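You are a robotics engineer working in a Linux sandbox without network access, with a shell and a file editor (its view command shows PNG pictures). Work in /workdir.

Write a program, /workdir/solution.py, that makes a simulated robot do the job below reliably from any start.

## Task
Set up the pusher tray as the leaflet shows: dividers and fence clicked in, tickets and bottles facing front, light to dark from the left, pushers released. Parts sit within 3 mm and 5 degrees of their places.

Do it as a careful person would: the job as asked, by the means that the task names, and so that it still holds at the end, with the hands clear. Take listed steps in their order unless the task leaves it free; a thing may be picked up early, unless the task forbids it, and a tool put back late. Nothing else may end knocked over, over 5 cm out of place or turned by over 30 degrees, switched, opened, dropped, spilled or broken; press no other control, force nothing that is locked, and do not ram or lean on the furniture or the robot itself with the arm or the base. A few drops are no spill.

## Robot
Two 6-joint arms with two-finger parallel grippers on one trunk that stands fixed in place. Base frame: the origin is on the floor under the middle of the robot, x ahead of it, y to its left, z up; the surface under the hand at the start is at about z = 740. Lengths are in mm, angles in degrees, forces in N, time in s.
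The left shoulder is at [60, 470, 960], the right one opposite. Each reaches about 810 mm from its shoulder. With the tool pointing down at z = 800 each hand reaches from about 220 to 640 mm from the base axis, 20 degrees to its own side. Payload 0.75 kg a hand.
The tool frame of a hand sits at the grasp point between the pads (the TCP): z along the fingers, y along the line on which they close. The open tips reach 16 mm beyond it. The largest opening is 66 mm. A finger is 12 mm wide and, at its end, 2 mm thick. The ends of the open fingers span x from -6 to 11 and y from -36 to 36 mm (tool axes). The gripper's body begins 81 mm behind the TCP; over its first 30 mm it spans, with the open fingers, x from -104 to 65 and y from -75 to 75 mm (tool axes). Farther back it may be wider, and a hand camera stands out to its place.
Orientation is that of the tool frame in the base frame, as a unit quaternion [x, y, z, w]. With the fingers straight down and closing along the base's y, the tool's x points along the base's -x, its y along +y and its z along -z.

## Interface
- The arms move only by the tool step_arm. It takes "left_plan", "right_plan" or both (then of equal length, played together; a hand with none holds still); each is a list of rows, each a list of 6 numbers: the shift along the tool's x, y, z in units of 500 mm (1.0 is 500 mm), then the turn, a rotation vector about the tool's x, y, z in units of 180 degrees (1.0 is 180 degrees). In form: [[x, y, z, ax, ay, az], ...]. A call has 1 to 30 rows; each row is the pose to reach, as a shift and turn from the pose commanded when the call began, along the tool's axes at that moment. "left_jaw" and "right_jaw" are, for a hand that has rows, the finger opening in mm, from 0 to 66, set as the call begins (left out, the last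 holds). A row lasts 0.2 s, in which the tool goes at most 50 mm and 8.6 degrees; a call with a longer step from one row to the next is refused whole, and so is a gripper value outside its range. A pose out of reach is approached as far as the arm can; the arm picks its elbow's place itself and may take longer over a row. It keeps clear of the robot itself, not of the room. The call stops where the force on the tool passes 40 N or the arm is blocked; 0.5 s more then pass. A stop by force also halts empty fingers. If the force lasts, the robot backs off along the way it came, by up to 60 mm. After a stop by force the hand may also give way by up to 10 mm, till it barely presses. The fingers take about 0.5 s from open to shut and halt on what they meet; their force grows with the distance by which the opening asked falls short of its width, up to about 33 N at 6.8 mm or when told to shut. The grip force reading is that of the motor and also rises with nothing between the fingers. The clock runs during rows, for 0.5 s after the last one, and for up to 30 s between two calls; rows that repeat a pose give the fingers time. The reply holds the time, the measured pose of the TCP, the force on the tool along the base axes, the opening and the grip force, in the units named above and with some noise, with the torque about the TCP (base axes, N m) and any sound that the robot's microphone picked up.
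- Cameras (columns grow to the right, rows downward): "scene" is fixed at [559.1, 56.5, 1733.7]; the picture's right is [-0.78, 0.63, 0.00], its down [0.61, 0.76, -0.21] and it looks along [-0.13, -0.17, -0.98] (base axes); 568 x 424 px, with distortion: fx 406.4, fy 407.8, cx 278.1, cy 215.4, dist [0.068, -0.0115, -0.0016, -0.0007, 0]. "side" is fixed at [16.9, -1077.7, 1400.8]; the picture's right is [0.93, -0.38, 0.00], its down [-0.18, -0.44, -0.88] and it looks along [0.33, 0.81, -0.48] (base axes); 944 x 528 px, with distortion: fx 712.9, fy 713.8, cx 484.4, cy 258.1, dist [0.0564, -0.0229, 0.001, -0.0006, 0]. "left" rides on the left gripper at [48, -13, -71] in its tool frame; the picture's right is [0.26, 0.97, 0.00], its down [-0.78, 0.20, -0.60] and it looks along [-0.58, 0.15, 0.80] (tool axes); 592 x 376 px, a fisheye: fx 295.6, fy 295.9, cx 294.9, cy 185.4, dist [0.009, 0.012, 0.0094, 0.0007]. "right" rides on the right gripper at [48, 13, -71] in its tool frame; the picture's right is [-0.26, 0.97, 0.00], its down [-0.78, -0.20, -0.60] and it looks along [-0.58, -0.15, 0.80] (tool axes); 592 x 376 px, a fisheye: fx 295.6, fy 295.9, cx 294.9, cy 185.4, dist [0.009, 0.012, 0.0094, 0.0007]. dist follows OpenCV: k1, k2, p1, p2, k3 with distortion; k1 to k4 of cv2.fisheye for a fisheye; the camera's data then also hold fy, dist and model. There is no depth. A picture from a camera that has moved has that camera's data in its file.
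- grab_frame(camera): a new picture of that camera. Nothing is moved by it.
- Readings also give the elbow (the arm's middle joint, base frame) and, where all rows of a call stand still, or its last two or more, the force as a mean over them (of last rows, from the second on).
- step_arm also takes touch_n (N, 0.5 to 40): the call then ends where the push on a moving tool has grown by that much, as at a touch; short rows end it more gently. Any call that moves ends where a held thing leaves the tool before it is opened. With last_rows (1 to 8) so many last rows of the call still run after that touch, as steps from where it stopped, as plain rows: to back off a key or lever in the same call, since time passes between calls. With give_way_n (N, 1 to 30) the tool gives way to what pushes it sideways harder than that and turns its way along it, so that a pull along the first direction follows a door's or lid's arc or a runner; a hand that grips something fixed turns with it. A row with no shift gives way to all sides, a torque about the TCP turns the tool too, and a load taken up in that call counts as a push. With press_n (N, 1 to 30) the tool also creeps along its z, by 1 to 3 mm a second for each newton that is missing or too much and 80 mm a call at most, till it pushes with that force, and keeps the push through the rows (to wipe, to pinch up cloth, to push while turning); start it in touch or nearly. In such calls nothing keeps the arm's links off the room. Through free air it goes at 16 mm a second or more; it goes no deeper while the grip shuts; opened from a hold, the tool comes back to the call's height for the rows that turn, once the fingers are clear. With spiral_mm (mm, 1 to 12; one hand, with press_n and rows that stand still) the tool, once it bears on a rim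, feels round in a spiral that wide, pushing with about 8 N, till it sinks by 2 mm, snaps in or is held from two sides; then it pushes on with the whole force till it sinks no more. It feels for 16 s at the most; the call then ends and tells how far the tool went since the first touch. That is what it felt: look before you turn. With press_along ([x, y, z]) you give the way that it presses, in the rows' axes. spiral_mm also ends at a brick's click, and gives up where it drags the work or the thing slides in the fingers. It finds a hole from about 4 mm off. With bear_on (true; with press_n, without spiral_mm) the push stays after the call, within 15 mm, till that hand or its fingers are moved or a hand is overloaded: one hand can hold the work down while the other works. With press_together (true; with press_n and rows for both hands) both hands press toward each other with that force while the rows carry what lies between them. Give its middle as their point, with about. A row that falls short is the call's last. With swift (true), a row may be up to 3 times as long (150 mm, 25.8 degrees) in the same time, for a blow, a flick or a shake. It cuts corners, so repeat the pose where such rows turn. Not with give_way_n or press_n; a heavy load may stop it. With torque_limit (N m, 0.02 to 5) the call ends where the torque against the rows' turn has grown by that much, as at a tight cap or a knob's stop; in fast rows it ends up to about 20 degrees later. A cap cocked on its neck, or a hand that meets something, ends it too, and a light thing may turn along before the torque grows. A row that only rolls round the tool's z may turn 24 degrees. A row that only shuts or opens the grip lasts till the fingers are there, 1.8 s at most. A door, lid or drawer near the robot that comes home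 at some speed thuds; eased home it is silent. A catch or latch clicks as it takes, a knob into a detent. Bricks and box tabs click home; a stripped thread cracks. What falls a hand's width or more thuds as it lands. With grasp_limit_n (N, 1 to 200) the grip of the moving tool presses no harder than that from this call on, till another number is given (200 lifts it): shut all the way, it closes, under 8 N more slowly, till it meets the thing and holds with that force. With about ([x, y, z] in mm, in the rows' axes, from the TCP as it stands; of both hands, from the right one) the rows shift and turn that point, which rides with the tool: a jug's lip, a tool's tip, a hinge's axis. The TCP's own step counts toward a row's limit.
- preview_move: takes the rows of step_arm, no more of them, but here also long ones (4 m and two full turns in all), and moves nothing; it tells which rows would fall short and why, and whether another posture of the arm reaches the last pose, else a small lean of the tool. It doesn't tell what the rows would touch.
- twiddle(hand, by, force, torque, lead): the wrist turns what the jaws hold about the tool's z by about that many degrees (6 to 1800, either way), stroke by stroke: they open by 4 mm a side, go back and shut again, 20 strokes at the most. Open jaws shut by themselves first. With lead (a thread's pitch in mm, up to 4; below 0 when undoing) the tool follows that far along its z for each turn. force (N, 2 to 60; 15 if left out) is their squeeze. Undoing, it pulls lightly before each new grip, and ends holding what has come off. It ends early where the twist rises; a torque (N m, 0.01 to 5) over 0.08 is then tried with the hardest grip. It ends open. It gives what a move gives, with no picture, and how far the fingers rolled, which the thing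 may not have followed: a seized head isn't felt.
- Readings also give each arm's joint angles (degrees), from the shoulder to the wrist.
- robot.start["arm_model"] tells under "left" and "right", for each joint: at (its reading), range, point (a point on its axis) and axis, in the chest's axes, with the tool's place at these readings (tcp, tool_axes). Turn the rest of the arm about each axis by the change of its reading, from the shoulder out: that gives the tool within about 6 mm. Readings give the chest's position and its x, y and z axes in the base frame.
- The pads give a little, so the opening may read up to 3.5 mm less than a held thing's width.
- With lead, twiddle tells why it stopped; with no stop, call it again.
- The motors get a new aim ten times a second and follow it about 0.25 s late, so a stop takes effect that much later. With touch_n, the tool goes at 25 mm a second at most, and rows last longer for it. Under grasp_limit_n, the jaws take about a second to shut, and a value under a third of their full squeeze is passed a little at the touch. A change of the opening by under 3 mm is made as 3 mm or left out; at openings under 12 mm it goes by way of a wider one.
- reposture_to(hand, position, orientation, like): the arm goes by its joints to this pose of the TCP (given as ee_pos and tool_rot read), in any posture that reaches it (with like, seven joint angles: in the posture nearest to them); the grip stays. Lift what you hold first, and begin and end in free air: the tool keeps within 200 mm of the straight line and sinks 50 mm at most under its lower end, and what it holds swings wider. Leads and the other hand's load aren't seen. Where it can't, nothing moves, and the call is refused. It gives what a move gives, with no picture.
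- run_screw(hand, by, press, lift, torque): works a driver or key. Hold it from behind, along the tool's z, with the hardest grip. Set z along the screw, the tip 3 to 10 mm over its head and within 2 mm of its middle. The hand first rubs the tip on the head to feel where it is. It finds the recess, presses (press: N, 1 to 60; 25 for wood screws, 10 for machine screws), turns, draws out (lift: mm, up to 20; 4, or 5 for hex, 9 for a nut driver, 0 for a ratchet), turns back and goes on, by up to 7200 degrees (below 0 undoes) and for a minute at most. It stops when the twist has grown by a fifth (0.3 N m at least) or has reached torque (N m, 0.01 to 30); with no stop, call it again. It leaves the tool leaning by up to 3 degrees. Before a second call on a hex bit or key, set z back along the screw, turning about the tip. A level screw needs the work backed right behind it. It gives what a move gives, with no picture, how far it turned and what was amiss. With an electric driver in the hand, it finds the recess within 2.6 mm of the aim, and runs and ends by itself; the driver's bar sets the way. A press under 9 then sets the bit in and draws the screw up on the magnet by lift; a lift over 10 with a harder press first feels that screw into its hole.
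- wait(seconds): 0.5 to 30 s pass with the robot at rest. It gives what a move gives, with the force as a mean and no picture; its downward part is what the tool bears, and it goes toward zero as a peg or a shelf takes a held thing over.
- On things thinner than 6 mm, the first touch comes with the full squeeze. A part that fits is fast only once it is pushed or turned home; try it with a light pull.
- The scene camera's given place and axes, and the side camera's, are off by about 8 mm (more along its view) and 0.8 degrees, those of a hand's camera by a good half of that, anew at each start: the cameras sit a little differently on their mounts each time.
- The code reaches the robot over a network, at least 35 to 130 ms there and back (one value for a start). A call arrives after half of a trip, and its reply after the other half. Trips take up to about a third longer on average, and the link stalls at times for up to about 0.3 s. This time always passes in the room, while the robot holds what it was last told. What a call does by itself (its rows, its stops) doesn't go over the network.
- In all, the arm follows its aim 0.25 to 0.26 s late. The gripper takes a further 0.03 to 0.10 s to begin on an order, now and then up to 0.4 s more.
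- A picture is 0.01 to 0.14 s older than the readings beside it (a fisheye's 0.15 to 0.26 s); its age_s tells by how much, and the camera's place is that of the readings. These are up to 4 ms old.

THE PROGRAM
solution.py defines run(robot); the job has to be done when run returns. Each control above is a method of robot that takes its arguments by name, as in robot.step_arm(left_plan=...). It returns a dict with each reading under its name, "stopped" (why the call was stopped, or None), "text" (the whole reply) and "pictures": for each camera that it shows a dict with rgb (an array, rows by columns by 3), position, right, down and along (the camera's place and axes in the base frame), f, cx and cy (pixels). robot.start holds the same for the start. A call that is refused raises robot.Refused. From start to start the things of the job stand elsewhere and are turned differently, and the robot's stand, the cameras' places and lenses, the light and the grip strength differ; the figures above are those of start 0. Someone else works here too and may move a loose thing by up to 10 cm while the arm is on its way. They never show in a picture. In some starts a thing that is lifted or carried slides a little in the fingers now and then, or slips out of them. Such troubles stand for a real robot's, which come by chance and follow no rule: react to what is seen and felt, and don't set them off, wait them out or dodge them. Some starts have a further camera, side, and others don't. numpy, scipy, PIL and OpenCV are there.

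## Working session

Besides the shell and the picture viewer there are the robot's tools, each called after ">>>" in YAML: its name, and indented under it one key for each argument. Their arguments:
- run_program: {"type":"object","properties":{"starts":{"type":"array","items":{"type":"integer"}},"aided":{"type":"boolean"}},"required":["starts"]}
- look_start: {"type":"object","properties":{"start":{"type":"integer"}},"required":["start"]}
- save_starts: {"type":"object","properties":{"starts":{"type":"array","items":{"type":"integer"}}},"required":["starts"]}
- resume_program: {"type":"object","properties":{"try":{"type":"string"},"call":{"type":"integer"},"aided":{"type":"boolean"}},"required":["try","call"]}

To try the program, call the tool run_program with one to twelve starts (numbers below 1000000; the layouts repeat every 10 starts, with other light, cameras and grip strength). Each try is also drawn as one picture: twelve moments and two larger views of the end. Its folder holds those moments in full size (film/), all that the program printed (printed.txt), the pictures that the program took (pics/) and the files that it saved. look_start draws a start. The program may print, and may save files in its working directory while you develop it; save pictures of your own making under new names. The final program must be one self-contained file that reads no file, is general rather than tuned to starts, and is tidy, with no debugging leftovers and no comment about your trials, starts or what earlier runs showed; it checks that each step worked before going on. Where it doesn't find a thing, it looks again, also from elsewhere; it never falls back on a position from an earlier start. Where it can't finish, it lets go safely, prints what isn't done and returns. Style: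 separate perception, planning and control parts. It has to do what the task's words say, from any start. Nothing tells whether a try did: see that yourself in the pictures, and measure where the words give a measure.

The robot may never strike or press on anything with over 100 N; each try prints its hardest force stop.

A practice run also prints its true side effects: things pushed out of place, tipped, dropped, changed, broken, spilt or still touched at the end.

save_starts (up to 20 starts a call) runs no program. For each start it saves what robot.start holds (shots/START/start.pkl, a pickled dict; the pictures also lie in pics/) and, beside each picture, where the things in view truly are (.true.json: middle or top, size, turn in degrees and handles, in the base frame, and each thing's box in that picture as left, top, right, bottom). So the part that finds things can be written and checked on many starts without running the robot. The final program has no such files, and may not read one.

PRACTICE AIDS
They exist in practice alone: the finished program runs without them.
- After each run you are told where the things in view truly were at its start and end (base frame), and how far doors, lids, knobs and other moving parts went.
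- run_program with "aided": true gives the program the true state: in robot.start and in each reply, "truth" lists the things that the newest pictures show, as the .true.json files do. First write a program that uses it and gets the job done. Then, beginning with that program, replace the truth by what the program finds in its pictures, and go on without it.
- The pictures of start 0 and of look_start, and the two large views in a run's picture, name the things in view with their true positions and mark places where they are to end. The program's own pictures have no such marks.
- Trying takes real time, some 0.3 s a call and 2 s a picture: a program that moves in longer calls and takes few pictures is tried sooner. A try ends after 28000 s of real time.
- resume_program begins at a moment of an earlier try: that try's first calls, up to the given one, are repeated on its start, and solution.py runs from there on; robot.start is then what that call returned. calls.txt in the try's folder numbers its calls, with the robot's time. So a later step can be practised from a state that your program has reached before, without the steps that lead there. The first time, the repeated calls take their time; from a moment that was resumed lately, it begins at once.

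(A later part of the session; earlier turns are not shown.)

View /workdir/v/a.png

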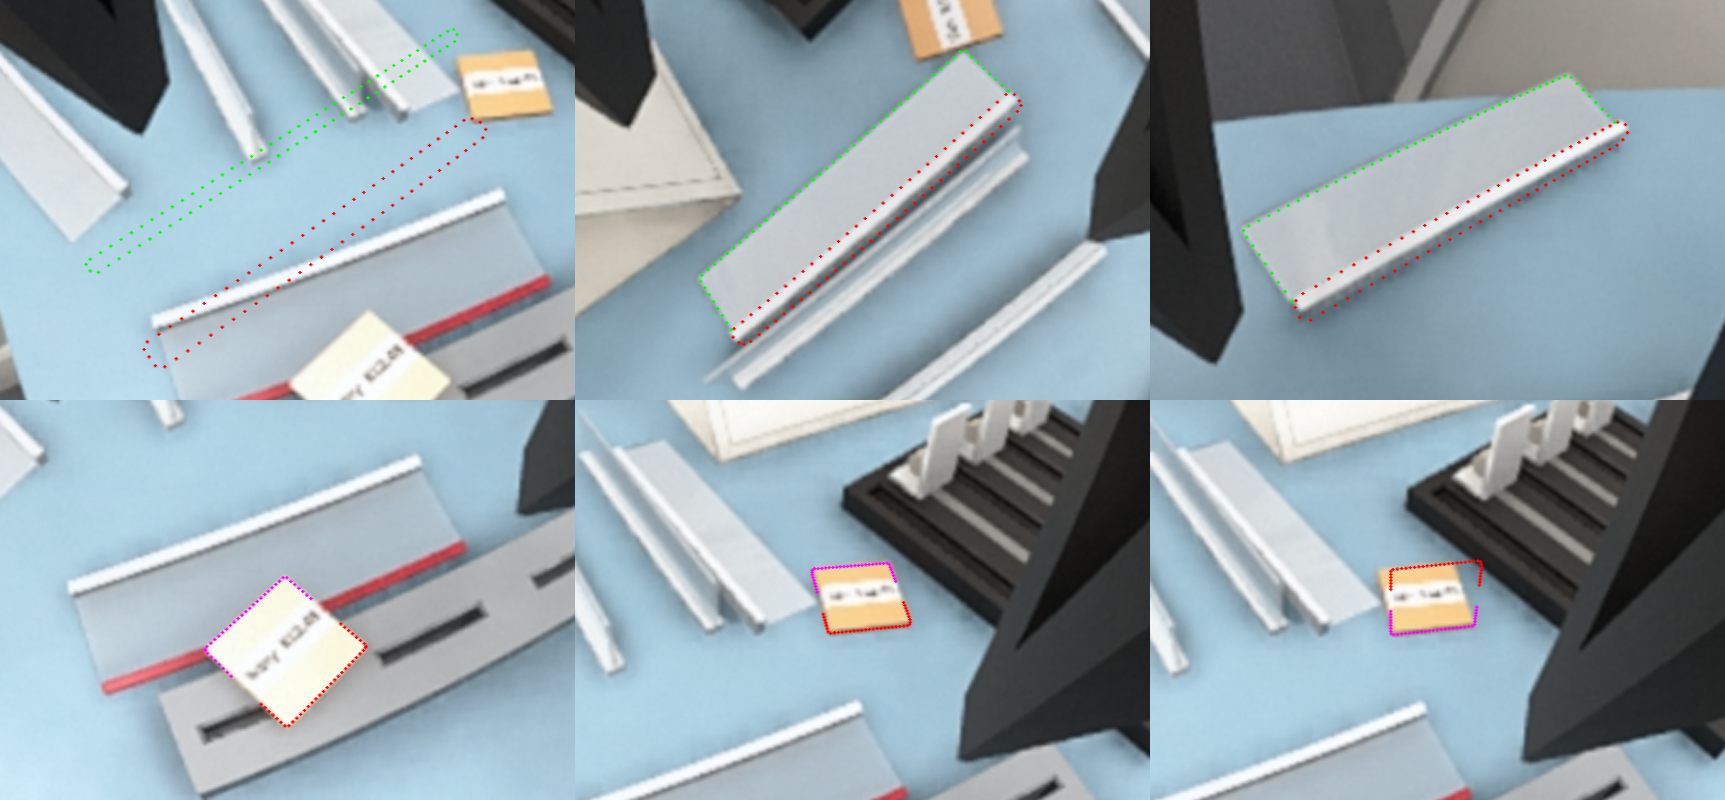

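```bash
cd /workdir && wc -l src/*.py && cat src/a_geometry.py src/b_kin.py src/c_view.py src/d_fingers.py
```

```text
   109 src/a_geometry.py
    82 src/b_kin.py
   319 src/c_view.py
    46 src/d_fingers.py
   225 src/e_things.py
   324 src/f_scene.py
   401 src/g_plan.py
   178 src/h_hand.py
   426 src/i_job.py
  2110 total
import copy
import itertools

import cv2
import numpy as np
from scipy.spatial.transform import Rotation


# ======================================================================================
# Geometry: poses are 4 x 4 matrices, lengths are in mm and angles in degrees
# ======================================================================================

def turn(vector):
    """Rotation matrix of a rotation vector."""
    return cv2.Rodrigues(np.radians(np.asarray(vector, float)))[0]


def turn_vector(matrix):
    return Rotation.from_matrix(matrix[:3, :3]).as_rotvec(degrees=True)


def pose(position=(0, 0, 0), rotation=None):
    matrix = np.eye(4)
    matrix[:3, 3] = position
    if rotation is not None:
        matrix[:3, :3] = rotation
    return matrix


def shift(x=0.0, y=0.0, z=0.0):
    return pose((x, y, z))


def spin(x=0.0, y=0.0, z=0.0):
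    return pose(rotation=turn((x, y, z)))


def nudge(six):
    """Pose of a shift and a rotation vector."""
    return pose(six[:3], turn(six[3:6]))


def as_six(matrix):
    return np.r_[matrix[:3, 3], turn_vector(matrix)]


def inverse(matrix):
    return pose(-matrix[:3, :3].T @ matrix[:3, 3], matrix[:3, :3].T)


def carry(matrix, points):
    return np.asarray(points, float) @ matrix[:3, :3].T + matrix[:3, 3]


def flat_pose(x, y, z, yaw):
    return pose((x, y, z), turn((0, 0, yaw)))


def yaw_of(matrix):
    return np.degrees(np.arctan2(matrix[1, 0], matrix[0, 0]))


def wrap(angle, period=360.0):
    return (angle + period / 2) % period - period / 2


def unit(vectors):
    return vectors / (np.linalg.norm(vectors, axis=-1, keepdims=True) + 1e-12)


def norm(vector):
    return float(np.linalg.norm(vector))


def angle_between(first, second):
    return np.degrees(np.arccos(np.clip(first @ second / (norm(first) * norm(second)), -1, 1)))


def angle_about(axis, first, second):
    """The turn about a unit axis that takes one direction nearest to another."""
    return np.degrees(np.arctan2(np.linalg.det([axis, first, second]), first @ second - (axis @ first) * (axis @ second)))


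def jacobian(function, x, step=1e-3):
    """Value and forward-difference derivative of a vector function."""
    value = function(x)
    columns = [(function(x + step * e) - value) / step for e in np.eye(len(x))]
    return value, np.stack(columns, axis=-1)


def box_corners(low, high):
    return np.array(list(itertools.product(*zip(low, high))), float)


def hull_points(corners, spacing=6.0):
    """Points along the lines between all corners of a convex body, thinned out to about the given spacing."""
    corners = np.asarray(corners, float)
    points = np.concatenate([corners] + [np.linspace(a, b, 2 + int(2 * norm(b - a) / spacing))
                                         for a, b in itertools.combinations(corners, 2)])
    first = np.unique(np.round(points / spacing), axis=0, return_index=True)[1]
    return points[np.union1d(first, np.arange(len(corners)))]


FINGERS_DOWN = pose(rotation=np.diag([-1.0, 1.0, -1.0]))


def pointing(x, y, z, heading=0.0, pitch=0.0):
    """Pose of a tool whose fingers point down and, by the pitch, ahead along the heading."""
    return shift(x, y, z) @ spin(z=heading) @ spin(y=-pitch) @ FINGERS_DOWN


class Linkage:
    """Kinematics of one arm, built from the robot's own description of it."""

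    def __init__(self, model, chest):
        moving = [i for i, (low, high) in enumerate(model["range"]) if high > low]
        self.moving = moving
        self.home = np.array(model["at"])[moving]
        self.limits = np.array(model["range"])[moving]
        self.points = carry(chest, np.array(model["point"])[moving])
        self.axes = unit(np.array(model["axis"])[moving] @ chest[:3, :3].T)
        left, _, right = np.linalg.svd(np.array(model["tool_axes"]).T)
        self.home_tool = chest @ pose(model["tcp"], left @ right)
        self.shoulder = self.points[1]
        self.wrist_back = norm(self.home_tool[:3, 3] - self.points[4])

    def with_errors(self, errors):
        """The same arm with joint offsets (6), longer links (2), a displaced tool (6) and base (6)."""
        other = copy.deepcopy(self)
        other.home = self.home - errors[0:6]
        for length, first, last, carried in ((errors[6], 1, 2, 2), (errors[7], 2, 4, 3)):
            growth = length * unit(self.points[last] - self.points[first])
            other.points[carried:] += growth
            other.home_tool[:3, 3] += growth
        base = pose(self.shoulder) @ nudge(errors[14:20]) @ pose(-self.shoulder)
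        other.points, other.axes = carry(base, other.points), self.axes @ base[:3, :3].T
        other.home_tool = base @ other.home_tool @ nudge(errors[8:14])
        return other

    def chain(self, angles):
        """Tool pose, and a point on the axis of each joint with the axis's direction."""
        moved = np.eye(4)
        points, axes = np.empty((6, 3)), np.empty((6, 3))
        for i in range(6):
            points[i] = carry(moved, self.points[i])
            axes[i] = moved[:3, :3] @ self.axes[i]
            rotation = turn(self.axes[i] * (angles[i] - self.home[i]))
            moved = moved @ pose(self.points[i] - rotation @ self.points[i], rotation)
        return moved @ self.home_tool, points, axes

    def forward(self, angles):
        return self.chain(angles)[0]

    def rates(self, angles):
        """Tool pose, and the tool's shift and turn (base axes) for a degree of each joint."""
        tool, points, axes = self.chain(angles)
        return tool, np.vstack([np.radians(np.cross(axes, tool[:3, 3] - points)).T, axes.T])

    def estimate(self, goal):
        """Joint angles, in closed form, with the elbow and the wrist bent the way that they are at the start."""
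        (base, shoulder, elbow, _, wrist, _), axes = self.points, self.axes
        change, moved = np.zeros(6), goal @ inverse(self.home_tool)
        wanted = carry(moved, wrist)
        change[0] = angle_about(axes[0], wrist - base, wanted - base)
        wanted = base + turn(-change[0] * axes[0]) @ (wanted - base) - shoulder
        upper, lower = norm(elbow - shoulder), norm(wrist - elbow)
        bend = np.degrees(np.arccos(np.clip((wanted @ wanted - upper ** 2 - lower ** 2) / (2 * upper * lower), -1, 1)))
        now = angle_about(axes[2], elbow - shoulder, wrist - elbow)
        change[2] = np.sign(now) * bend - now
        change[1] = angle_about(axes[1], elbow - shoulder + turn(change[2] * axes[2]) @ (wrist - elbow), wanted)
        rest = (turn(change[0] * axes[0]) @ turn(change[1] * axes[1]) @ turn(change[2] * axes[2])).T @ moved[:3, :3]
        change[3] = angle_about(axes[3], axes[5], rest @ axes[5])
        change[4] = angle_about(axes[4], axes[5], turn(-change[3] * axes[3]) @ rest @ axes[5])
        rest = (turn(change[3] * axes[3]) @ turn(change[4] * axes[4])).T @ rest
        change[5] = angle_about(axes[5], axes[4], rest @ axes[4])
        return wrap(self.home + change)

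    def solve(self, goal, angles):
        """Joint angles that reach the goal, from ones that nearly do."""
        for _ in range(12):
            tool, rates = self.rates(angles)
            miss = np.r_[goal[:3, 3] - tool[:3, 3], turn_vector(goal[:3, :3] @ tool[:3, :3].T)]
            if np.abs(miss).max() < 2e-3:
                break
            step = np.linalg.solve(rates.T @ rates + 1e-4 * np.eye(6), rates.T @ miss)
            angles = angles + step / max(1.0, np.abs(step).max() / 20)
        return angles

    def stretch(self, tool):
        """Distance from the shoulder to the wrist."""
        return norm(tool[:3, 3] - self.wrist_back * tool[:3, 2] - self.shoulder)


# ======================================================================================
# Perception: cameras and fitting of edge models
# ======================================================================================

BLOOM = 0.25    # pixels by which bright areas spill over their edges


class View:
    """One picture with its lens model; `blocked` marks the pixels that the fingers and their load hide."""

    def __init__(self, picture):
        self.rgb = np.ascontiguousarray(picture["rgb"][..., :3], np.uint8)
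        self.size = np.array(self.rgb.shape[1::-1])
        self.focal = np.array([picture["f"], picture.get("fy", picture["f"])])
        self.centre = np.array([picture["cx"], picture["cy"]])
        self.dist = np.r_[picture.get("dist", []), np.zeros(5)][:5]
        self.fisheye = picture.get("model") == "fisheye"
        left, _, right = np.linalg.svd(np.c_[picture["right"], picture["down"], picture["along"]])
        self.stated = pose(picture["position"], left @ right)
        self.pose = self.stated
        self.blocked = np.zeros(self.rgb.shape[:2], np.uint8)
        self.smooth = cv2.GaussianBlur(self.rgb.astype(np.float32), (0, 0), 0.7)
        red, green, blue = self.smooth.transpose(2, 0, 1)
        self.images = {"grey": (red + green + blue) / 3, "pale": red.copy(), "warm": red - blue,
                       "red": np.maximum(red - 2 * green + blue, 15), "warm or pale": np.dstack([red - blue, 0.4 * red])}

    def project(self, points):
        """Pixels of points given in the camera's frame."""
        k = self.dist
        if self.fisheye:
            radius = np.hypot(points[..., 0], points[..., 1]) + 1e-9
            angle = np.arctan2(radius, points[..., 2])
            a2 = np.minimum(angle * angle, 2.5)
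            bent = angle * (1 + a2 * (k[0] + a2 * (k[1] + a2 * (k[2] + a2 * k[3]))))
            return points[..., :2] * (bent / radius)[..., None] * self.focal + self.centre
        depth = np.maximum(points[..., 2], 1.0)
        x, y = points[..., 0] / depth, points[..., 1] / depth
        r2 = np.minimum(x * x + y * y, 2.0)
        gain = 1 + r2 * (k[0] + r2 * (k[1] + r2 * k[4]))
        bent = np.stack([x * gain + 2 * k[2] * x * y + k[3] * (r2 + 2 * x * x),
                         y * gain + k[2] * (r2 + 2 * y * y) + 2 * k[3] * x * y], axis=-1)
        return bent * self.focal + self.centre

    def rays(self, pixels):
        """Directions in the room along which the given pixels look."""
        wanted = (np.asarray(pixels, float) - self.centre) / self.focal
        flat = wanted.copy()
        for _ in range(10):
            radius = np.linalg.norm(flat, axis=-1, keepdims=True) + 1e-9
            if self.fisheye:
                rays = np.concatenate([flat * np.sin(radius) / radius, np.cos(radius)], axis=-1)
            else:
                rays = unit(np.concatenate([flat, np.ones_like(radius)], axis=-1))
            flat += wanted - (self.project(1000 * rays) - self.centre) / self.focal
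        return rays @ self.pose[:3, :3].T

    def on_level(self, pixels, height):
        """Points at a given height that the pixels show."""
        rays = self.rays(pixels)
        return self.pose[:3, 3] + rays * (height - self.pose[2, 3]) / np.minimum(rays[..., 2:], -1e-3)

    def pixels(self, points, frame=None):
        """Pixels of points given in the room, or in a frame that stands in the room."""
        to_camera = inverse(self.pose) if frame is None else inverse(self.pose) @ frame
        return self.project(carry(to_camera, points))

    def cover(self, bodies, margin=3):
        """The pixels of convex bodies, given by their corners in the camera's frame, with a margin."""
        mask = np.zeros(self.rgb.shape[:2], np.uint8)
        parts = np.linspace(0, 1, 17)[:, None]
        for corners in bodies:
            middle = unit(unit(corners).mean(axis=0))
            across = np.linalg.svd(middle[None])[2][1:]
            flat = (corners @ across.T / np.maximum(corners @ middle, 1.0)[:, None]).astype(np.float32)
            ring = corners[cv2.convexHull(flat, returnPoints=False)[:, 0]]
            outline = np.concatenate([a + parts * (b - a) for a, b in zip(ring, np.roll(ring, -1, axis=0))])
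            cv2.fillPoly(mask, [np.round(self.project(outline)).astype(np.int32)], 1)
        return cv2.dilate(mask, cv2.getStructuringElement(cv2.MORPH_ELLIPSE, (2 * margin + 1,) * 2))

    def hide(self, boxes):
        """Mark what lies behind boxes (frame, low corner, high corner) as blocked."""
        self.blocked = self.blocked | self.cover([carry(inverse(self.pose) @ frame, box_corners(low, high))
                                                  for frame, low, high in boxes], 5)

    def shows(self, pixels, border=3):
        """Which pixels lie in the picture and are not blocked."""
        inside = ((pixels > border) & (pixels < self.size - 1 - border)).all(axis=-1)
        index = np.clip(np.round(pixels), 0, self.size - 1).astype(int)
        return inside & (self.blocked[index[..., 1], index[..., 0]] == 0)


def sample(image, pixels):
    """Bilinear values of an image at an array of pixels."""
    flat = np.asarray(pixels, np.float32).reshape(-1, 2)
    width = 512
    padded = np.zeros((-(-max(len(flat), 1) // width) * width, 2), np.float32)
    padded[:len(flat)] = flat
    values = cv2.remap(image, padded.reshape(-1, width, 2), None, cv2.INTER_LINEAR,
                       borderMode=cv2.BORDER_REPLICATE)
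    values = values.reshape((-1,) + image.shape[2:])[:len(flat)]
    return values.reshape(pixels.shape[:-1] + image.shape[2:])


class Edges:
    """Points along the straight edges of a thing, in the thing's own frame, as one kind of image shows them.

    An edge is (start, end, bright, faces): `bright` points to its brighter side, and `faces` holds
    the normal of a face that has to be in view, and optionally of one that has to be turned away.
    `boxes` are parts of the thing that can hide the edges.
    """

    def __init__(self, image, edges, spacing=4.0, boxes=()):
        self.image, self.listed = image, edges
        self.boxes = [(np.eye(4), np.array(low, float), np.array(high, float)) for low, high in boxes]
        rows = []
        for start, end, bright, faces in edges:
            start, end = np.array(start, float), np.array(end, float)
            count = max(1, int(round(norm(end - start) / spacing)))
            seen, unseen = (list(faces) + [(0, 0, 0)] * 2)[:2]
            for part in (np.arange(count) + 0.5) / count:
                rows.append(np.r_[start + part * (end - start), unit(end - start), bright, seen, unseen])
        self.rows = np.array(rows)

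    points = property(lambda self: self.rows[:, 0:3])
    along = property(lambda self: self.rows[:, 3:6])
    bright = property(lambda self: self.rows[:, 6:9])

    def facing(self, eye):
        """Which points show as an edge from the given place."""
        sight = unit(eye - self.points)
        seen, unseen = self.rows[:, 9:12], self.rows[:, 12:15]
        toward, away = (sight * seen).sum(axis=1), (sight * unseen).sum(axis=1)
        return np.where(unseen.any(axis=1), (toward > 0) & (away < 0), (toward > 0.04) | ~seen.any(axis=1))


def box_outline(low, high, sign=1.0, skip=()):
    """The edges that can form the outline of a box; sign 1 for a box darker than what lies behind."""
    corners = np.array([low, high], float)
    edges = []
    for axis in range(3):
        a, b = (axis + 1) % 3, (axis + 2) % 3
        for i in (0, 1):
            for j in (0, 1):
                start, first, second = corners[0].copy(), np.zeros(3), np.zeros(3)
                start[a], start[b] = corners[i, a], corners[j, b]
                end = start.copy()
                end[axis] = corners[1, axis]
                first[a], second[b] = 2 * i - 1, 2 * j - 1
                for seen, unseen in ((first, second), (second, first)):
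                    if not any((seen == s).all() or (unseen == s).all() for s in np.array(skip).reshape(-1, 3)):
                        edges.append((start, end, sign * (first + second), (seen, unseen)))
    return edges


def top_outline(low, high, height):
    """The edges of a level rectangle that is brighter than what lies round it."""
    (x0, y0), (x1, y1) = low, high
    ring = np.array([(x0, y0, height), (x1, y0, height), (x1, y1, height), (x0, y1, height)], float)
    return [(a, b, unit(np.cross((0, 0, 1), b - a)), [(0, 0, 1)]) for a, b in zip(ring, np.roll(ring, -1, axis=0))]


def cylinder_outline(radius, bottom, top, sides=20):
    """The edges that can form the outline of a dark upright cylinder."""
    def outward(angle):
        return turn((0, 0, angle))[:, 0]

    edges, up, half = [], np.array([0.0, 0.0, 1.0]), 180.0 / sides
    for angle in np.arange(sides) * 2 * half:
        out = outward(angle)
        middle, aside = radius * out, np.cross(up, out)
        for sense in (1, -1):
            edges.append((middle + (bottom + 2) * up, middle + (top - 2) * up, out,
                          [outward(angle + sense * half), outward(angle - sense * half)]))
        for faces in ([up, out], [out, up]):
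            edges.append((middle + top * up - aside, middle + top * up + aside, out + up, faces))
        edges.append((middle + bottom * up - aside, middle + bottom * up + aside, out - up, [out]))
    return edges


def hidden_by(boxes, eye, points):
    """Which points lie behind one of the boxes (frame, low corner, high corner)."""
    hidden = np.zeros(len(points), bool)
    for frame, low, high in boxes:
        back = inverse(frame)
        origin = carry(back, eye)
        way = carry(back, points) - origin
        way[np.abs(way) < 1e-9] = 1e-9
        first, second = (low - origin) / way, (high - origin) / way
        enter, leave = np.minimum(first, second).max(axis=1), np.maximum(first, second).min(axis=1)
        hidden |= (enter < leave) & (leave > 0) & (enter < 1 - 4 / np.linalg.norm(way, axis=1))
    return hidden


def edge_pixels(view, edges, placed, boxes=()):
    """Indices, pixels and bright-side normals of the edge points in view; `placed` maps to the camera."""
    eye = inverse(placed)[:3, 3]
    pixels = view.project(carry(placed, edges.points))
    index = np.flatnonzero(edges.facing(eye) & view.shows(pixels))
    index = index[~hidden_by(edges.boxes + list(boxes), eye, edges.points[index])]
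    pixels, points = pixels[index], edges.points[index]
    along = view.project(carry(placed, points + 0.1 * edges.along[index])) - pixels
    normals = unit(along[:, ::-1] * [-1, 1])
    aside = view.project(carry(placed, points + 0.1 * edges.bright[index])) - pixels
    return index, pixels, normals * np.sign((aside * normals).sum(axis=1))[:, None]


def find_steps(image, pixels, normals, reach):
    """Offset along each normal to the best rise of any of the image's layers within reach, and its steepness."""
    offsets = np.arange(-reach - 0.5, reach + 0.6, 0.5)
    profile = sample(image, pixels[:, None] + normals[:, None] * offsets[None, :, None])
    slope = np.atleast_3d(profile[:, 2:] - profile[:, :-2]).max(axis=2)
    peaks = (slope[:, 1:-1] >= slope[:, :-2]) & (slope[:, 1:-1] >= slope[:, 2:])
    liking = np.sqrt(np.maximum(slope[:, 1:-1], 0)) * peaks * (1 - 0.4 * (offsets[2:-2] / reach) ** 2)
    best, row = liking.argmax(axis=1) + 1, np.arange(len(pixels))
    before, top, after = slope[row, best - 1], slope[row, best], slope[row, best + 1]
    between = np.clip(0.5 * (before - after) / np.minimum(before - 2 * top + after, -1e-6), -1, 1)
    return offsets[best + 1] + 0.5 * between + BLOOM, np.where(liking.max(axis=1) > 0, top, 0.0)


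class Fit:
    """Result of an edge fit: parameters, what the picture tells of them, and the share of points found."""

    def __init__(self, x, information, found, looked_for):
        self.x, self.information, self.found, self.looked_for = x, information, found, looked_for
        self.share = found / max(looked_for, 1)


def fit_edges(parts, spread, x=None, reaches=(12, 8, 5, 3, 2, 2), least_step=4.0):
    """Fit parameters so that edge models lie on the edges in pictures.

    A part is (view, edges, place, boxes); place(x) maps the edges' frame to the camera's.
    `spread` holds the standard deviations of the parameters about zero, or their covariance.
    """
    spread = np.asarray(spread, float)
    prior = np.linalg.inv(spread) if spread.ndim == 2 else np.diag(spread ** -2.0)
    x = np.zeros(len(prior)) if x is None else np.array(x, float)
    information, found, looked_for = 0 * prior, 0, 0
    for reach in reaches:
        matches, looked_for = [], 0
        for view, edges, place, boxes in parts:
            index, pixels, normals = edge_pixels(view, edges, place(x), boxes)
            looked_for += len(index)
            if len(index):
                offset, steepness = find_steps(view.images[edges.image], pixels, normals, reach)
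                good = steepness > least_step
                matches.append((view, place, edges.points[index[good]], normals[good],
                                (pixels + normals * offset[:, None])[good]))
        if sum(len(match[2]) for match in matches) < 6:
            return Fit(x, 0 * prior, 0, looked_for)

        def misses(values):
            return np.concatenate([((view.project(carry(place(values), points)) - targets) * normals).sum(axis=1)
                                   for view, place, points, normals, targets in matches])

        miss, slopes = jacobian(misses, x)
        noise = 0.5 + 0.25 * reach
        step = np.zeros(len(x))
        for _ in range(4):
            weight = 1 / (1 + ((miss + slopes @ step) / (0.2 * reach)) ** 2) ** 2 / noise ** 2
            information = slopes.T @ (slopes * weight[:, None])
            step = -np.linalg.solve(information + prior, slopes.T @ (miss * weight) + prior @ x)
        x = x + step
        found = int((np.abs(miss + slopes @ step) < 0.8).sum())
    return Fit(x, information, found, looked_for)


def soft_slopes(view, image, blur):
    """Direction of the slope of an image at each pixel, faded where the slope is weak or hidden."""
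    soft = cv2.GaussianBlur(np.atleast_3d(view.images[image])[..., 0], (0, 0), blur)
    slopes = np.dstack([cv2.Sobel(soft, cv2.CV_32F, 1, 0), cv2.Sobel(soft, cv2.CV_32F, 0, 1)]) / 8
    slopes /= np.linalg.norm(slopes, axis=2, keepdims=True) + 6.0 / blur
    slopes[view.blocked > 0] = 0
    return slopes


def sweep(view, shape, rest, frame, half, yaws, step, blur):
    """How well a picture supports a thing at each place of a grid in a frame's x-y plane, for each yaw.

    `rest` is its pose over such a place. Gives the grid's coordinates, the summed support and the
    number of edge points in view.
    """
    xs, ys = (np.arange(-int(size / step), int(size / step) + 1) * step for size in half)
    pad = int(np.linalg.norm(carry(rest, shape.skin)[:, :2], axis=1).max() / step) + 3
    wide = np.stack(np.meshgrid(*(np.arange(-pad, len(v) + pad) * step + v[0] for v in (xs, ys)), indexing="ij"), -1)
    to_camera = inverse(view.pose) @ frame
    eye = inverse(to_camera)[:3, 3]
    support, count = np.zeros((2, len(yaws), len(xs), len(ys)), np.float32)
    for edges in shape.layers:
        slopes = soft_slopes(view, edges.image, blur)
        rows = Edges(edges.image, edges.listed, shape.coarse).rows.reshape(-1, 5, 3) @ rest[:3, :3].T
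        rows[:, 0] += rest[:3, 3]
        levels = np.round(rows[:, 0, 2])
        for level in np.unique(levels):
            points = np.dstack([wide, np.full(wide.shape[:2], level)])
            pixels = view.project(carry(to_camera, points))
            slope = sample(slopes, pixels)
            # The image's slope as a direction in the frame, square to the line of sight.
            rise = np.stack([((view.project(carry(to_camera, points + axis)) - pixels) * slope).sum(axis=-1)
                             for axis in np.eye(3)], axis=-1)
            rise = (unit(rise) * np.linalg.norm(slope, axis=-1, keepdims=True)).astype(np.float32)
            sight = unit(eye - points).astype(np.float32)
            twist, shown = np.cross(sight, rise), view.shows(pixels)
            for k, yaw in enumerate(yaws):
                chosen = rows[levels == level] @ turn((0, 0, yaw)).T
                for point, along, bright, seen, unseen in chosen.astype(np.float32):
                    i, j = pad + np.round(point[:2] / step).astype(int)
                    window = np.s_[i:i + len(xs), j:j + len(ys)]
                    valid = shown[window] & (np.abs(sight[window] @ along) < 0.97)
                    if seen.any():
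                        valid &= sight[window] @ seen > 0.04
                    if unseen.any():
                        valid &= sight[window] @ unseen < -0.02
                    agreement = (twist[window] @ along) * np.sign(sight[window] @ np.cross(bright, along))
                    agreement /= np.sqrt(np.maximum(1 - (sight[window] @ along) ** 2, 0.05))
                    support[k] += valid * agreement * np.abs(agreement)
                    count[k] += valid
    return xs, ys, support, count


# One finger in the tool's frame; y counts outward from the face of its tip.
FINGER_TIP_NEAR, FINGER_TIP_FAR = (7.6, 0.05, 16.4), (-2.1, -0.1, 16.0)
FINGER_BACK = ((7.26, 1.79, 17.07), (17.4, 22.8, -31.6))
FINGER_FRONT = ((-2.1, -0.1, 16.0), (-24.17, 6.17, -45.16))
FINGER_HULLS = (
    [(7.6, 0, 16.5), (-2.1, 0, 16.2), (7.3, 1.8, 17.1), (-2.1, 1.8, 16.5), (19.5, 27.2, -42), (17, 5.5, -42),
     (-28.5, 7.3, -57), (-28.5, 20, -57), (-5, 26, -42)],
    [(19, 5.5, -40), (19, 25.5, -40), (24, 5.5, -44), (24, 25.5, -44), (25, 6, -51), (25, 25.5, -51), (23, 7, -57),
     (23, 26, -57), (16, 7, -62), (16, 27, -62), (-30, 7.5, -62), (-30, 26, -62), (-30, 7.5, -75), (-30, 26, -75)])
# The hand cameras on their mounts, in the tool's frame, before calibration.
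MOUNTS = {"left": pose((47.7, -12.6, -70.7), turn((-31.16, -23.98, 72.42))),
          "right": pose((48.3, 12.6, -70.8), turn((-25.68, -33.40, 100.78)))}


def finger_points(points, opening, side):
    return (np.array(points, float) + (0, opening / 2, 0)) * (1, side, 1)


def finger_edges(opening):
    edges = []
    for side in (1, -1):
        for ends, bright, trim in (((FINGER_TIP_NEAR, FINGER_TIP_FAR), (0, -side, 0), 0.15),
                                   (FINGER_BACK, (1, side, 1), 0.04), (FINGER_FRONT, (0, -side, 0), 0.04)):
            start, end = finger_points(ends, opening, side)
            edges.append((start + trim * (end - start), end - trim * (end - start), bright, ()))
    return Edges("shade", edges, 1.2)


def finger_mask(view, mount, opening):
    """Pixels that the fingers hide."""
    return view.cover([carry(inverse(mount), finger_points(hull, opening, side))
                       for side in (1, -1) for hull in FINGER_HULLS])


def calibrate_mount(hand, shots):
    """True place of a hand's camera in the tool's frame, from pictures of the fingers at known openings."""
    def place(x):
        return inverse(MOUNTS[hand] @ nudge(x))

    for view, _ in shots:
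        view.images["shade"] = np.minimum(view.images["grey"], 160)
    parts = [(view, finger_edges(opening), place, ()) for view, opening in shots]
    fit = fit_edges(parts, (3, 3, 6, 0.35, 0.35, 0.35), reaches=(40, 30, 20, 12, 6, 3, 2, 2), least_step=8)
    return MOUNTS[hand] @ nudge(fit.x), fit.share
```

```bash
cd /workdir && cat src/e_things.py
```

```text
# ======================================================================================
# Perception: the shapes of the things
# ======================================================================================

TABLE = 740.0
UP, DOWN = (0, 0, 1), (0, 0, -1)


class Shape:
    """A kind of thing, in a frame at the middle of its underside: its edges and the boxes that it fills.

    The first `clear` boxes are see-through. `coarse` is the spacing of edge points in a search, and
    `slides` tells for some of the six axes by how much a fit can stick wrongly. `falls` holds turns
    in which the thing may come to rest, and `twins` turns about its middle that leave its form alike.
    `whole` is the same kind with the edges that it shows when it doesn't stand in its usual way.
    """

    def __init__(self, name, layers, boxes, coarse, slides, clear=0, falls=(), twins=(), whole=None):
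        self.name, self.layers, self.coarse, self.clear = name, layers, coarse, clear
        self.slides = [sense * size * np.eye(6)[axis] for axis in slides for size in slides[axis] for sense in (1, -1)]
        self.boxes = [(np.array(low, float), np.array(high, float)) for low, high in boxes]
        self.low = np.min([low for low, _ in self.boxes], axis=0)
        self.high = np.max([high for _, high in self.boxes], axis=0)
        self.middle = (self.low + self.high) / 2
        self.skin = np.concatenate([hull_points(box_corners(low, high), max(6.0, norm(high - low) / 30))
                                    for low, high in self.boxes])
        self.rests = [np.eye(4)] + [self.resting(fall) for fall in falls]
        self.twins = [pose(self.middle) @ twin @ pose(-self.middle) @ spin(z=flip)
                      for twin in (np.eye(4), *twins) for flip in (0, 180)]
        self.whole = copy.copy(self)
        self.whole.layers = whole or layers

    def resting(self, place):
        """The pose, turned like the given one, in which the thing rests with its middle over the origin."""
        return shift(*-carry(place, self.middle)[:2], -carry(place, self.skin)[:, 2].min()) @ place

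    def solids(self, frame):
        return [(frame, low, high) for low, high in self.boxes]

    def screens(self, frame):
        return self.solids(frame)[self.clear:]


# The tray's x runs from its front to its back, its y to the left.
TRAY_HALF, TRAY_TOP = (108.8, 91.8), 18.0
LANES, PACKED = (52.0, 0.0, -52.0), (-63.0, -37.0, -11.0)
PUSHER_PARKED, PUSHER_THICK, PUSHER_HALF, PUSHER_TOP = 74.2, 3.0, 14.9, 53.8


def pusher_shape(x=0.0, y=0.0, z=0.0):
    """A pusher's plate and the spring behind it; the frame lies at the foot of the plate's face."""
    at = np.array([x, y, z])
    low, high = at + (0, -PUSHER_HALF, 0), at + (PUSHER_THICK, PUSHER_HALF, PUSHER_TOP)
    boxes = [(low - (1, 1, 0), high + 1), (low - (0, 1, 0), at + (20, PUSHER_HALF + 1, 12))]
    edges = Edges("grey", box_outline(low + (0, 0, 5), high, -1, skip=[DOWN]), 2.0)
    return Shape("pusher", [edges], boxes, 10.0, {0: (4,)})


def tray_shape(parked):
    """The tray, with the pushers of the given lanes drawn back."""
    (length, width), top = TRAY_HALF, TRAY_TOP
    edges = box_outline((-length, -width, 0), (length, width, top))
    edges.append(((-length, 5 - width, top), (-length, width - 5, top), (-1, 0, -1), [(-1, 0, 0)]))
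    boxes = []
    for lane in LANES:
        for side in (1, -1):
            edges.append(((-63.8, lane + 4 * side, top), (71.2, lane + 4 * side, top), (0, -side, 0), [UP]))
        edges += 2 * [((-64.8, lane - 3, top), (-64.8, lane + 3, top), (1, 0, 0), [UP])]
    for lane in parked:
        pusher = pusher_shape(PUSHER_PARKED, lane, top)
        edges += pusher.layers[0].listed
        boxes += pusher.boxes
    return Shape("tray", [Edges("grey", edges, 4.0, boxes)], boxes + [((-length, -width, 0), (length, width, top))],
                 30.0, {0: (12, 24, 36)})


# Dividers, the fence and tickets are flat: their x runs along them.
FOOT_HALF, FOOT_TOP = 4.85, 5.5


def rail_shape(name, length, top, rim_low=None):
    """A clear blade on a white foot; with `rim_low`, it has a red rim from there up."""
    foot = (-length / 2, -FOOT_HALF, 0), (length / 2, FOOT_HALF, FOOT_TOP)
    sides = top_outline(foot[0][:2], foot[1][:2], FOOT_TOP)
    rim = (-length / 2, -1.3, rim_low or top - 1), (length / 2, 1.3, top)
    layers = [Edges("pale", sides[0::2], 5.0, [rim]), Edges("pale", 3 * sides[1::2], 3.0, [rim])]
    blade = (-length / 2, -1.3, FOOT_TOP), (length / 2, 1.3, top)
    whole = [Edges("pale", box_outline(*foot, -1), 5.0)]
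    if rim_low:
        layers.append(Edges("red", box_outline(*rim, -1), 4.0))
        whole.append(layers[-1])
    else:
        layers.append(Edges("pale", top_outline(rim[0][:2], rim[1][:2], top), 8.0))
        whole.append(Edges("pale", box_outline(*blade, -1, skip=[DOWN]), 4.0, [foot]))
    fall = spin(x=90 + np.degrees(np.arctan2(FOOT_HALF - 1.3, top - FOOT_TOP)))
    return Shape(name, layers, [blade, foot, rim], 20.0, {0: (7, 14), 1: (3,)}, 1, [fall], whole=whole)


TICKET_HALF, TICKET_TOP, LABEL_LOW, LABEL_TOP = (20.9, 1.7), 41.0, 14.5, 27.5
RACK_PLACES, RACK_FLOOR = (-70.0, 0.0, 70.0), 5.0
RACK_BOX = np.array([-101.0, -20.0, -RACK_FLOOR]), np.array([101.0, 20.0, 12.0])


def ticket_shape(name, places):
    """Coloured plates in a row, each with a white label on the face that looks along -y."""
    length, half = TICKET_HALF

    def band(rim, label, outward):
        low, high = sorted((rim, label))
        outline = [edge for x in places for edge in
                   box_outline((x - length, -half, low), (x + length, half, high), -1, skip=[-np.array(outward)])]
        borders = [((x + 3 - length, -half, label), (x + length - 3, -half, label), outward, [(0, -1, 0)])
                   for x in places]
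        return [Edges("warm or pale", outline, 2.0), Edges("warm", borders, 3.0)]

    upper, lower = band(TICKET_TOP, LABEL_TOP, UP), band(0.0, LABEL_LOW, DOWN)
    boxes = [((x - length, -half, 0), (x + length, half, TICKET_TOP)) for x in places]
    return Shape(name, upper, boxes, 12.0, {0: (3,), 1: (2, 4), 4: (16,)},
                 falls=[spin(x=angle) for angle in (90, -90, 45, -45)] + [spin(y=24), spin(y=-24)],
                 twins=[spin(y=angle) for angle in (90, 180, 270)], whole=upper + lower)


# A bottle's front looks along its -x.
BOTTLE_HALF, BOTTLE_SHOULDER = (12.3, 22.1), 60.5
CAP_RADIUS, CAP_BOTTOM, CAP_TOP = 10.8, 63.0, 92.5


def bottle_shape():
    body = (-BOTTLE_HALF[0], -BOTTLE_HALF[1], 0), (BOTTLE_HALF[0], BOTTLE_HALF[1], BOTTLE_SHOULDER)
    cap = (-CAP_RADIUS, -CAP_RADIUS, BOTTLE_SHOULDER), (CAP_RADIUS, CAP_RADIUS, CAP_TOP)
    layers = [Edges("warm", box_outline(*body, -1), 3.0, [cap]),
              Edges("pale", cylinder_outline(CAP_RADIUS, CAP_BOTTOM, CAP_TOP), 3.0)]
    return Shape("bottle", layers, [body, cap], 20.0, {0: (4,), 5: (10, 22)},
                 falls=[spin(y=90), spin(y=90) @ spin(z=90)])


# The leaflet's board leans back on its easel; its x runs up the board from the middle of its lower edge.
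BOARD_LEAN = shift(z=4) @ spin(y=-61)
BOARD = Shape("leaflet", [Edges("pale", top_outline((0, -210), (300, 210), 0), 12.0)],
              [((0, -210, -150), (300, 210, 0))], 25.0, {})
TRAY, PUSHER, BOTTLE = tray_shape(LANES), pusher_shape(), bottle_shape()
TICKET, RACK = ticket_shape("ticket", [0.0]), ticket_shape("row of tickets", RACK_PLACES)
DIVIDER, FENCE = rail_shape("divider", 160.0, 38.0), rail_shape("fence", 158.0, 48.5, 44.5)


# ======================================================================================
# Perception: finding and measuring things
# ======================================================================================

def locate(views, shape, guess, spread, boxes=(), reach=8, about=None):
    """Fit a thing's pose in the room to pictures.

    `spread` is the doubt of the guess along and about the thing's own axes, or those of the frame `about`.
    """
    pivot = guess if about is None else about
    own = inverse(pivot) @ guess
    boxes = [(inverse(guess) @ frame, low, high) for frame, low, high in boxes]
    parts = [(view, edges, lambda x, placed=inverse(view.pose) @ pivot: placed @ nudge(x) @ own, boxes)
             for view in views for edges in shape.layers]
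    reaches = [value for value in (20, 16, 12, 8, 5, 3) if value <= reach] + [2, 2]
    best = first = fit_edges(parts, spread, None, reaches)
    for slide in shape.slides if about is None else ():
        if best.share < 0.93 and (np.abs(first.x + slide) < 4 * np.array(spread))[slide != 0].all():
            fit = fit_edges(parts, spread, first.x + slide, reaches[-5:])
            best = fit if fit.share > best.share + 0.01 else best
    best.pose = pivot @ nudge(best.x) @ own
    return best


def likely_places(views, shape, frame, half, yaws, most, step=3.0, blur=1.8, taken=(), rest=None):
    """The best supported poses of a thing about a frame, with their support, best first.

    Its middle keeps clear of the boxes that are `taken`.
    """
    rest = shape.rests[0] if rest is None else rest
    sweeps = [sweep(view, shape, rest, frame, half, yaws, step, blur) for view in views]
    xs, ys = sweeps[0][:2]
    support, count = (sum(each[i] for each in sweeps) for i in (2, 3))
    score = support / (count + 0.3 * count.max() / len(views) + 1)
    best, turned = score.max(axis=0), score.argmax(axis=0)
    grid = carry(frame, np.stack(np.meshgrid(xs, ys, [10], indexing="ij"), -1)[:, :, 0])

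    def strike_out(boxes):
        for place, low, high in boxes:
            local = carry(inverse(place), grid)
            best[((local > low - 9) & (local < high + 9)).all(axis=-1)] = -1

    strike_out(taken)
    places = []
    for _ in range(most):
        i, j = np.unravel_index(best.argmax(), best.shape)
        places.append((frame @ flat_pose(xs[i], ys[j], 0, yaws[turned[i, j]]) @ rest, float(best[i, j])))
        strike_out([(places[-1][0], shape.low, shape.high)])
    return places


ARM_ERROR_SPREAD = np.r_[2, 1.2, 1.2, 3.5, 3.5, 3, 3, 3, 1.2, 1.2, 3, 0.3, 0.3, 0.3, 2, 2, 2, 0.3, 0.3, 0.3]


def calibrate_arms(hands, sightings, tray):
    """Errors of the arms, and the tray's place, from sightings (hand, joint angles, tray in the tool's frame)."""
    count = len(ARM_ERROR_SPREAD)
    spread = np.r_[np.tile(ARM_ERROR_SPREAD, len(hands)), 30, 30, 10]
    noise = np.array([0.7, 0.7, 0.7, 0.25, 0.25, 0.25])

    def unpack(x):
        links = {hand: hand.read_links.with_errors(x[i * count:(i + 1) * count]) for i, hand in enumerate(hands)}
        return links, tray @ flat_pose(x[-3], x[-2], 0, x[-1])

    def misses(x):
        links, place = unpack(x)
        back = inverse(place)
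        return np.concatenate([as_six(back @ links[hand].forward(angles) @ seen) / noise
                               for hand, angles, seen in sightings])

    x = np.zeros(len(spread))
    for stage in range(4):
        miss, slopes = jacobian(misses, x)
        size = np.repeat((miss.reshape(-1, 6) ** 2).mean(axis=1), 6)
        weight = 1 / (1 + size / 4) if stage > 1 else np.ones(len(miss))
        x -= np.linalg.solve(slopes.T @ (slopes * weight[:, None]) + np.diag(spread ** -2.0),
                             slopes.T @ (miss * weight) + x / spread ** 2)
    return unpack(x)
```

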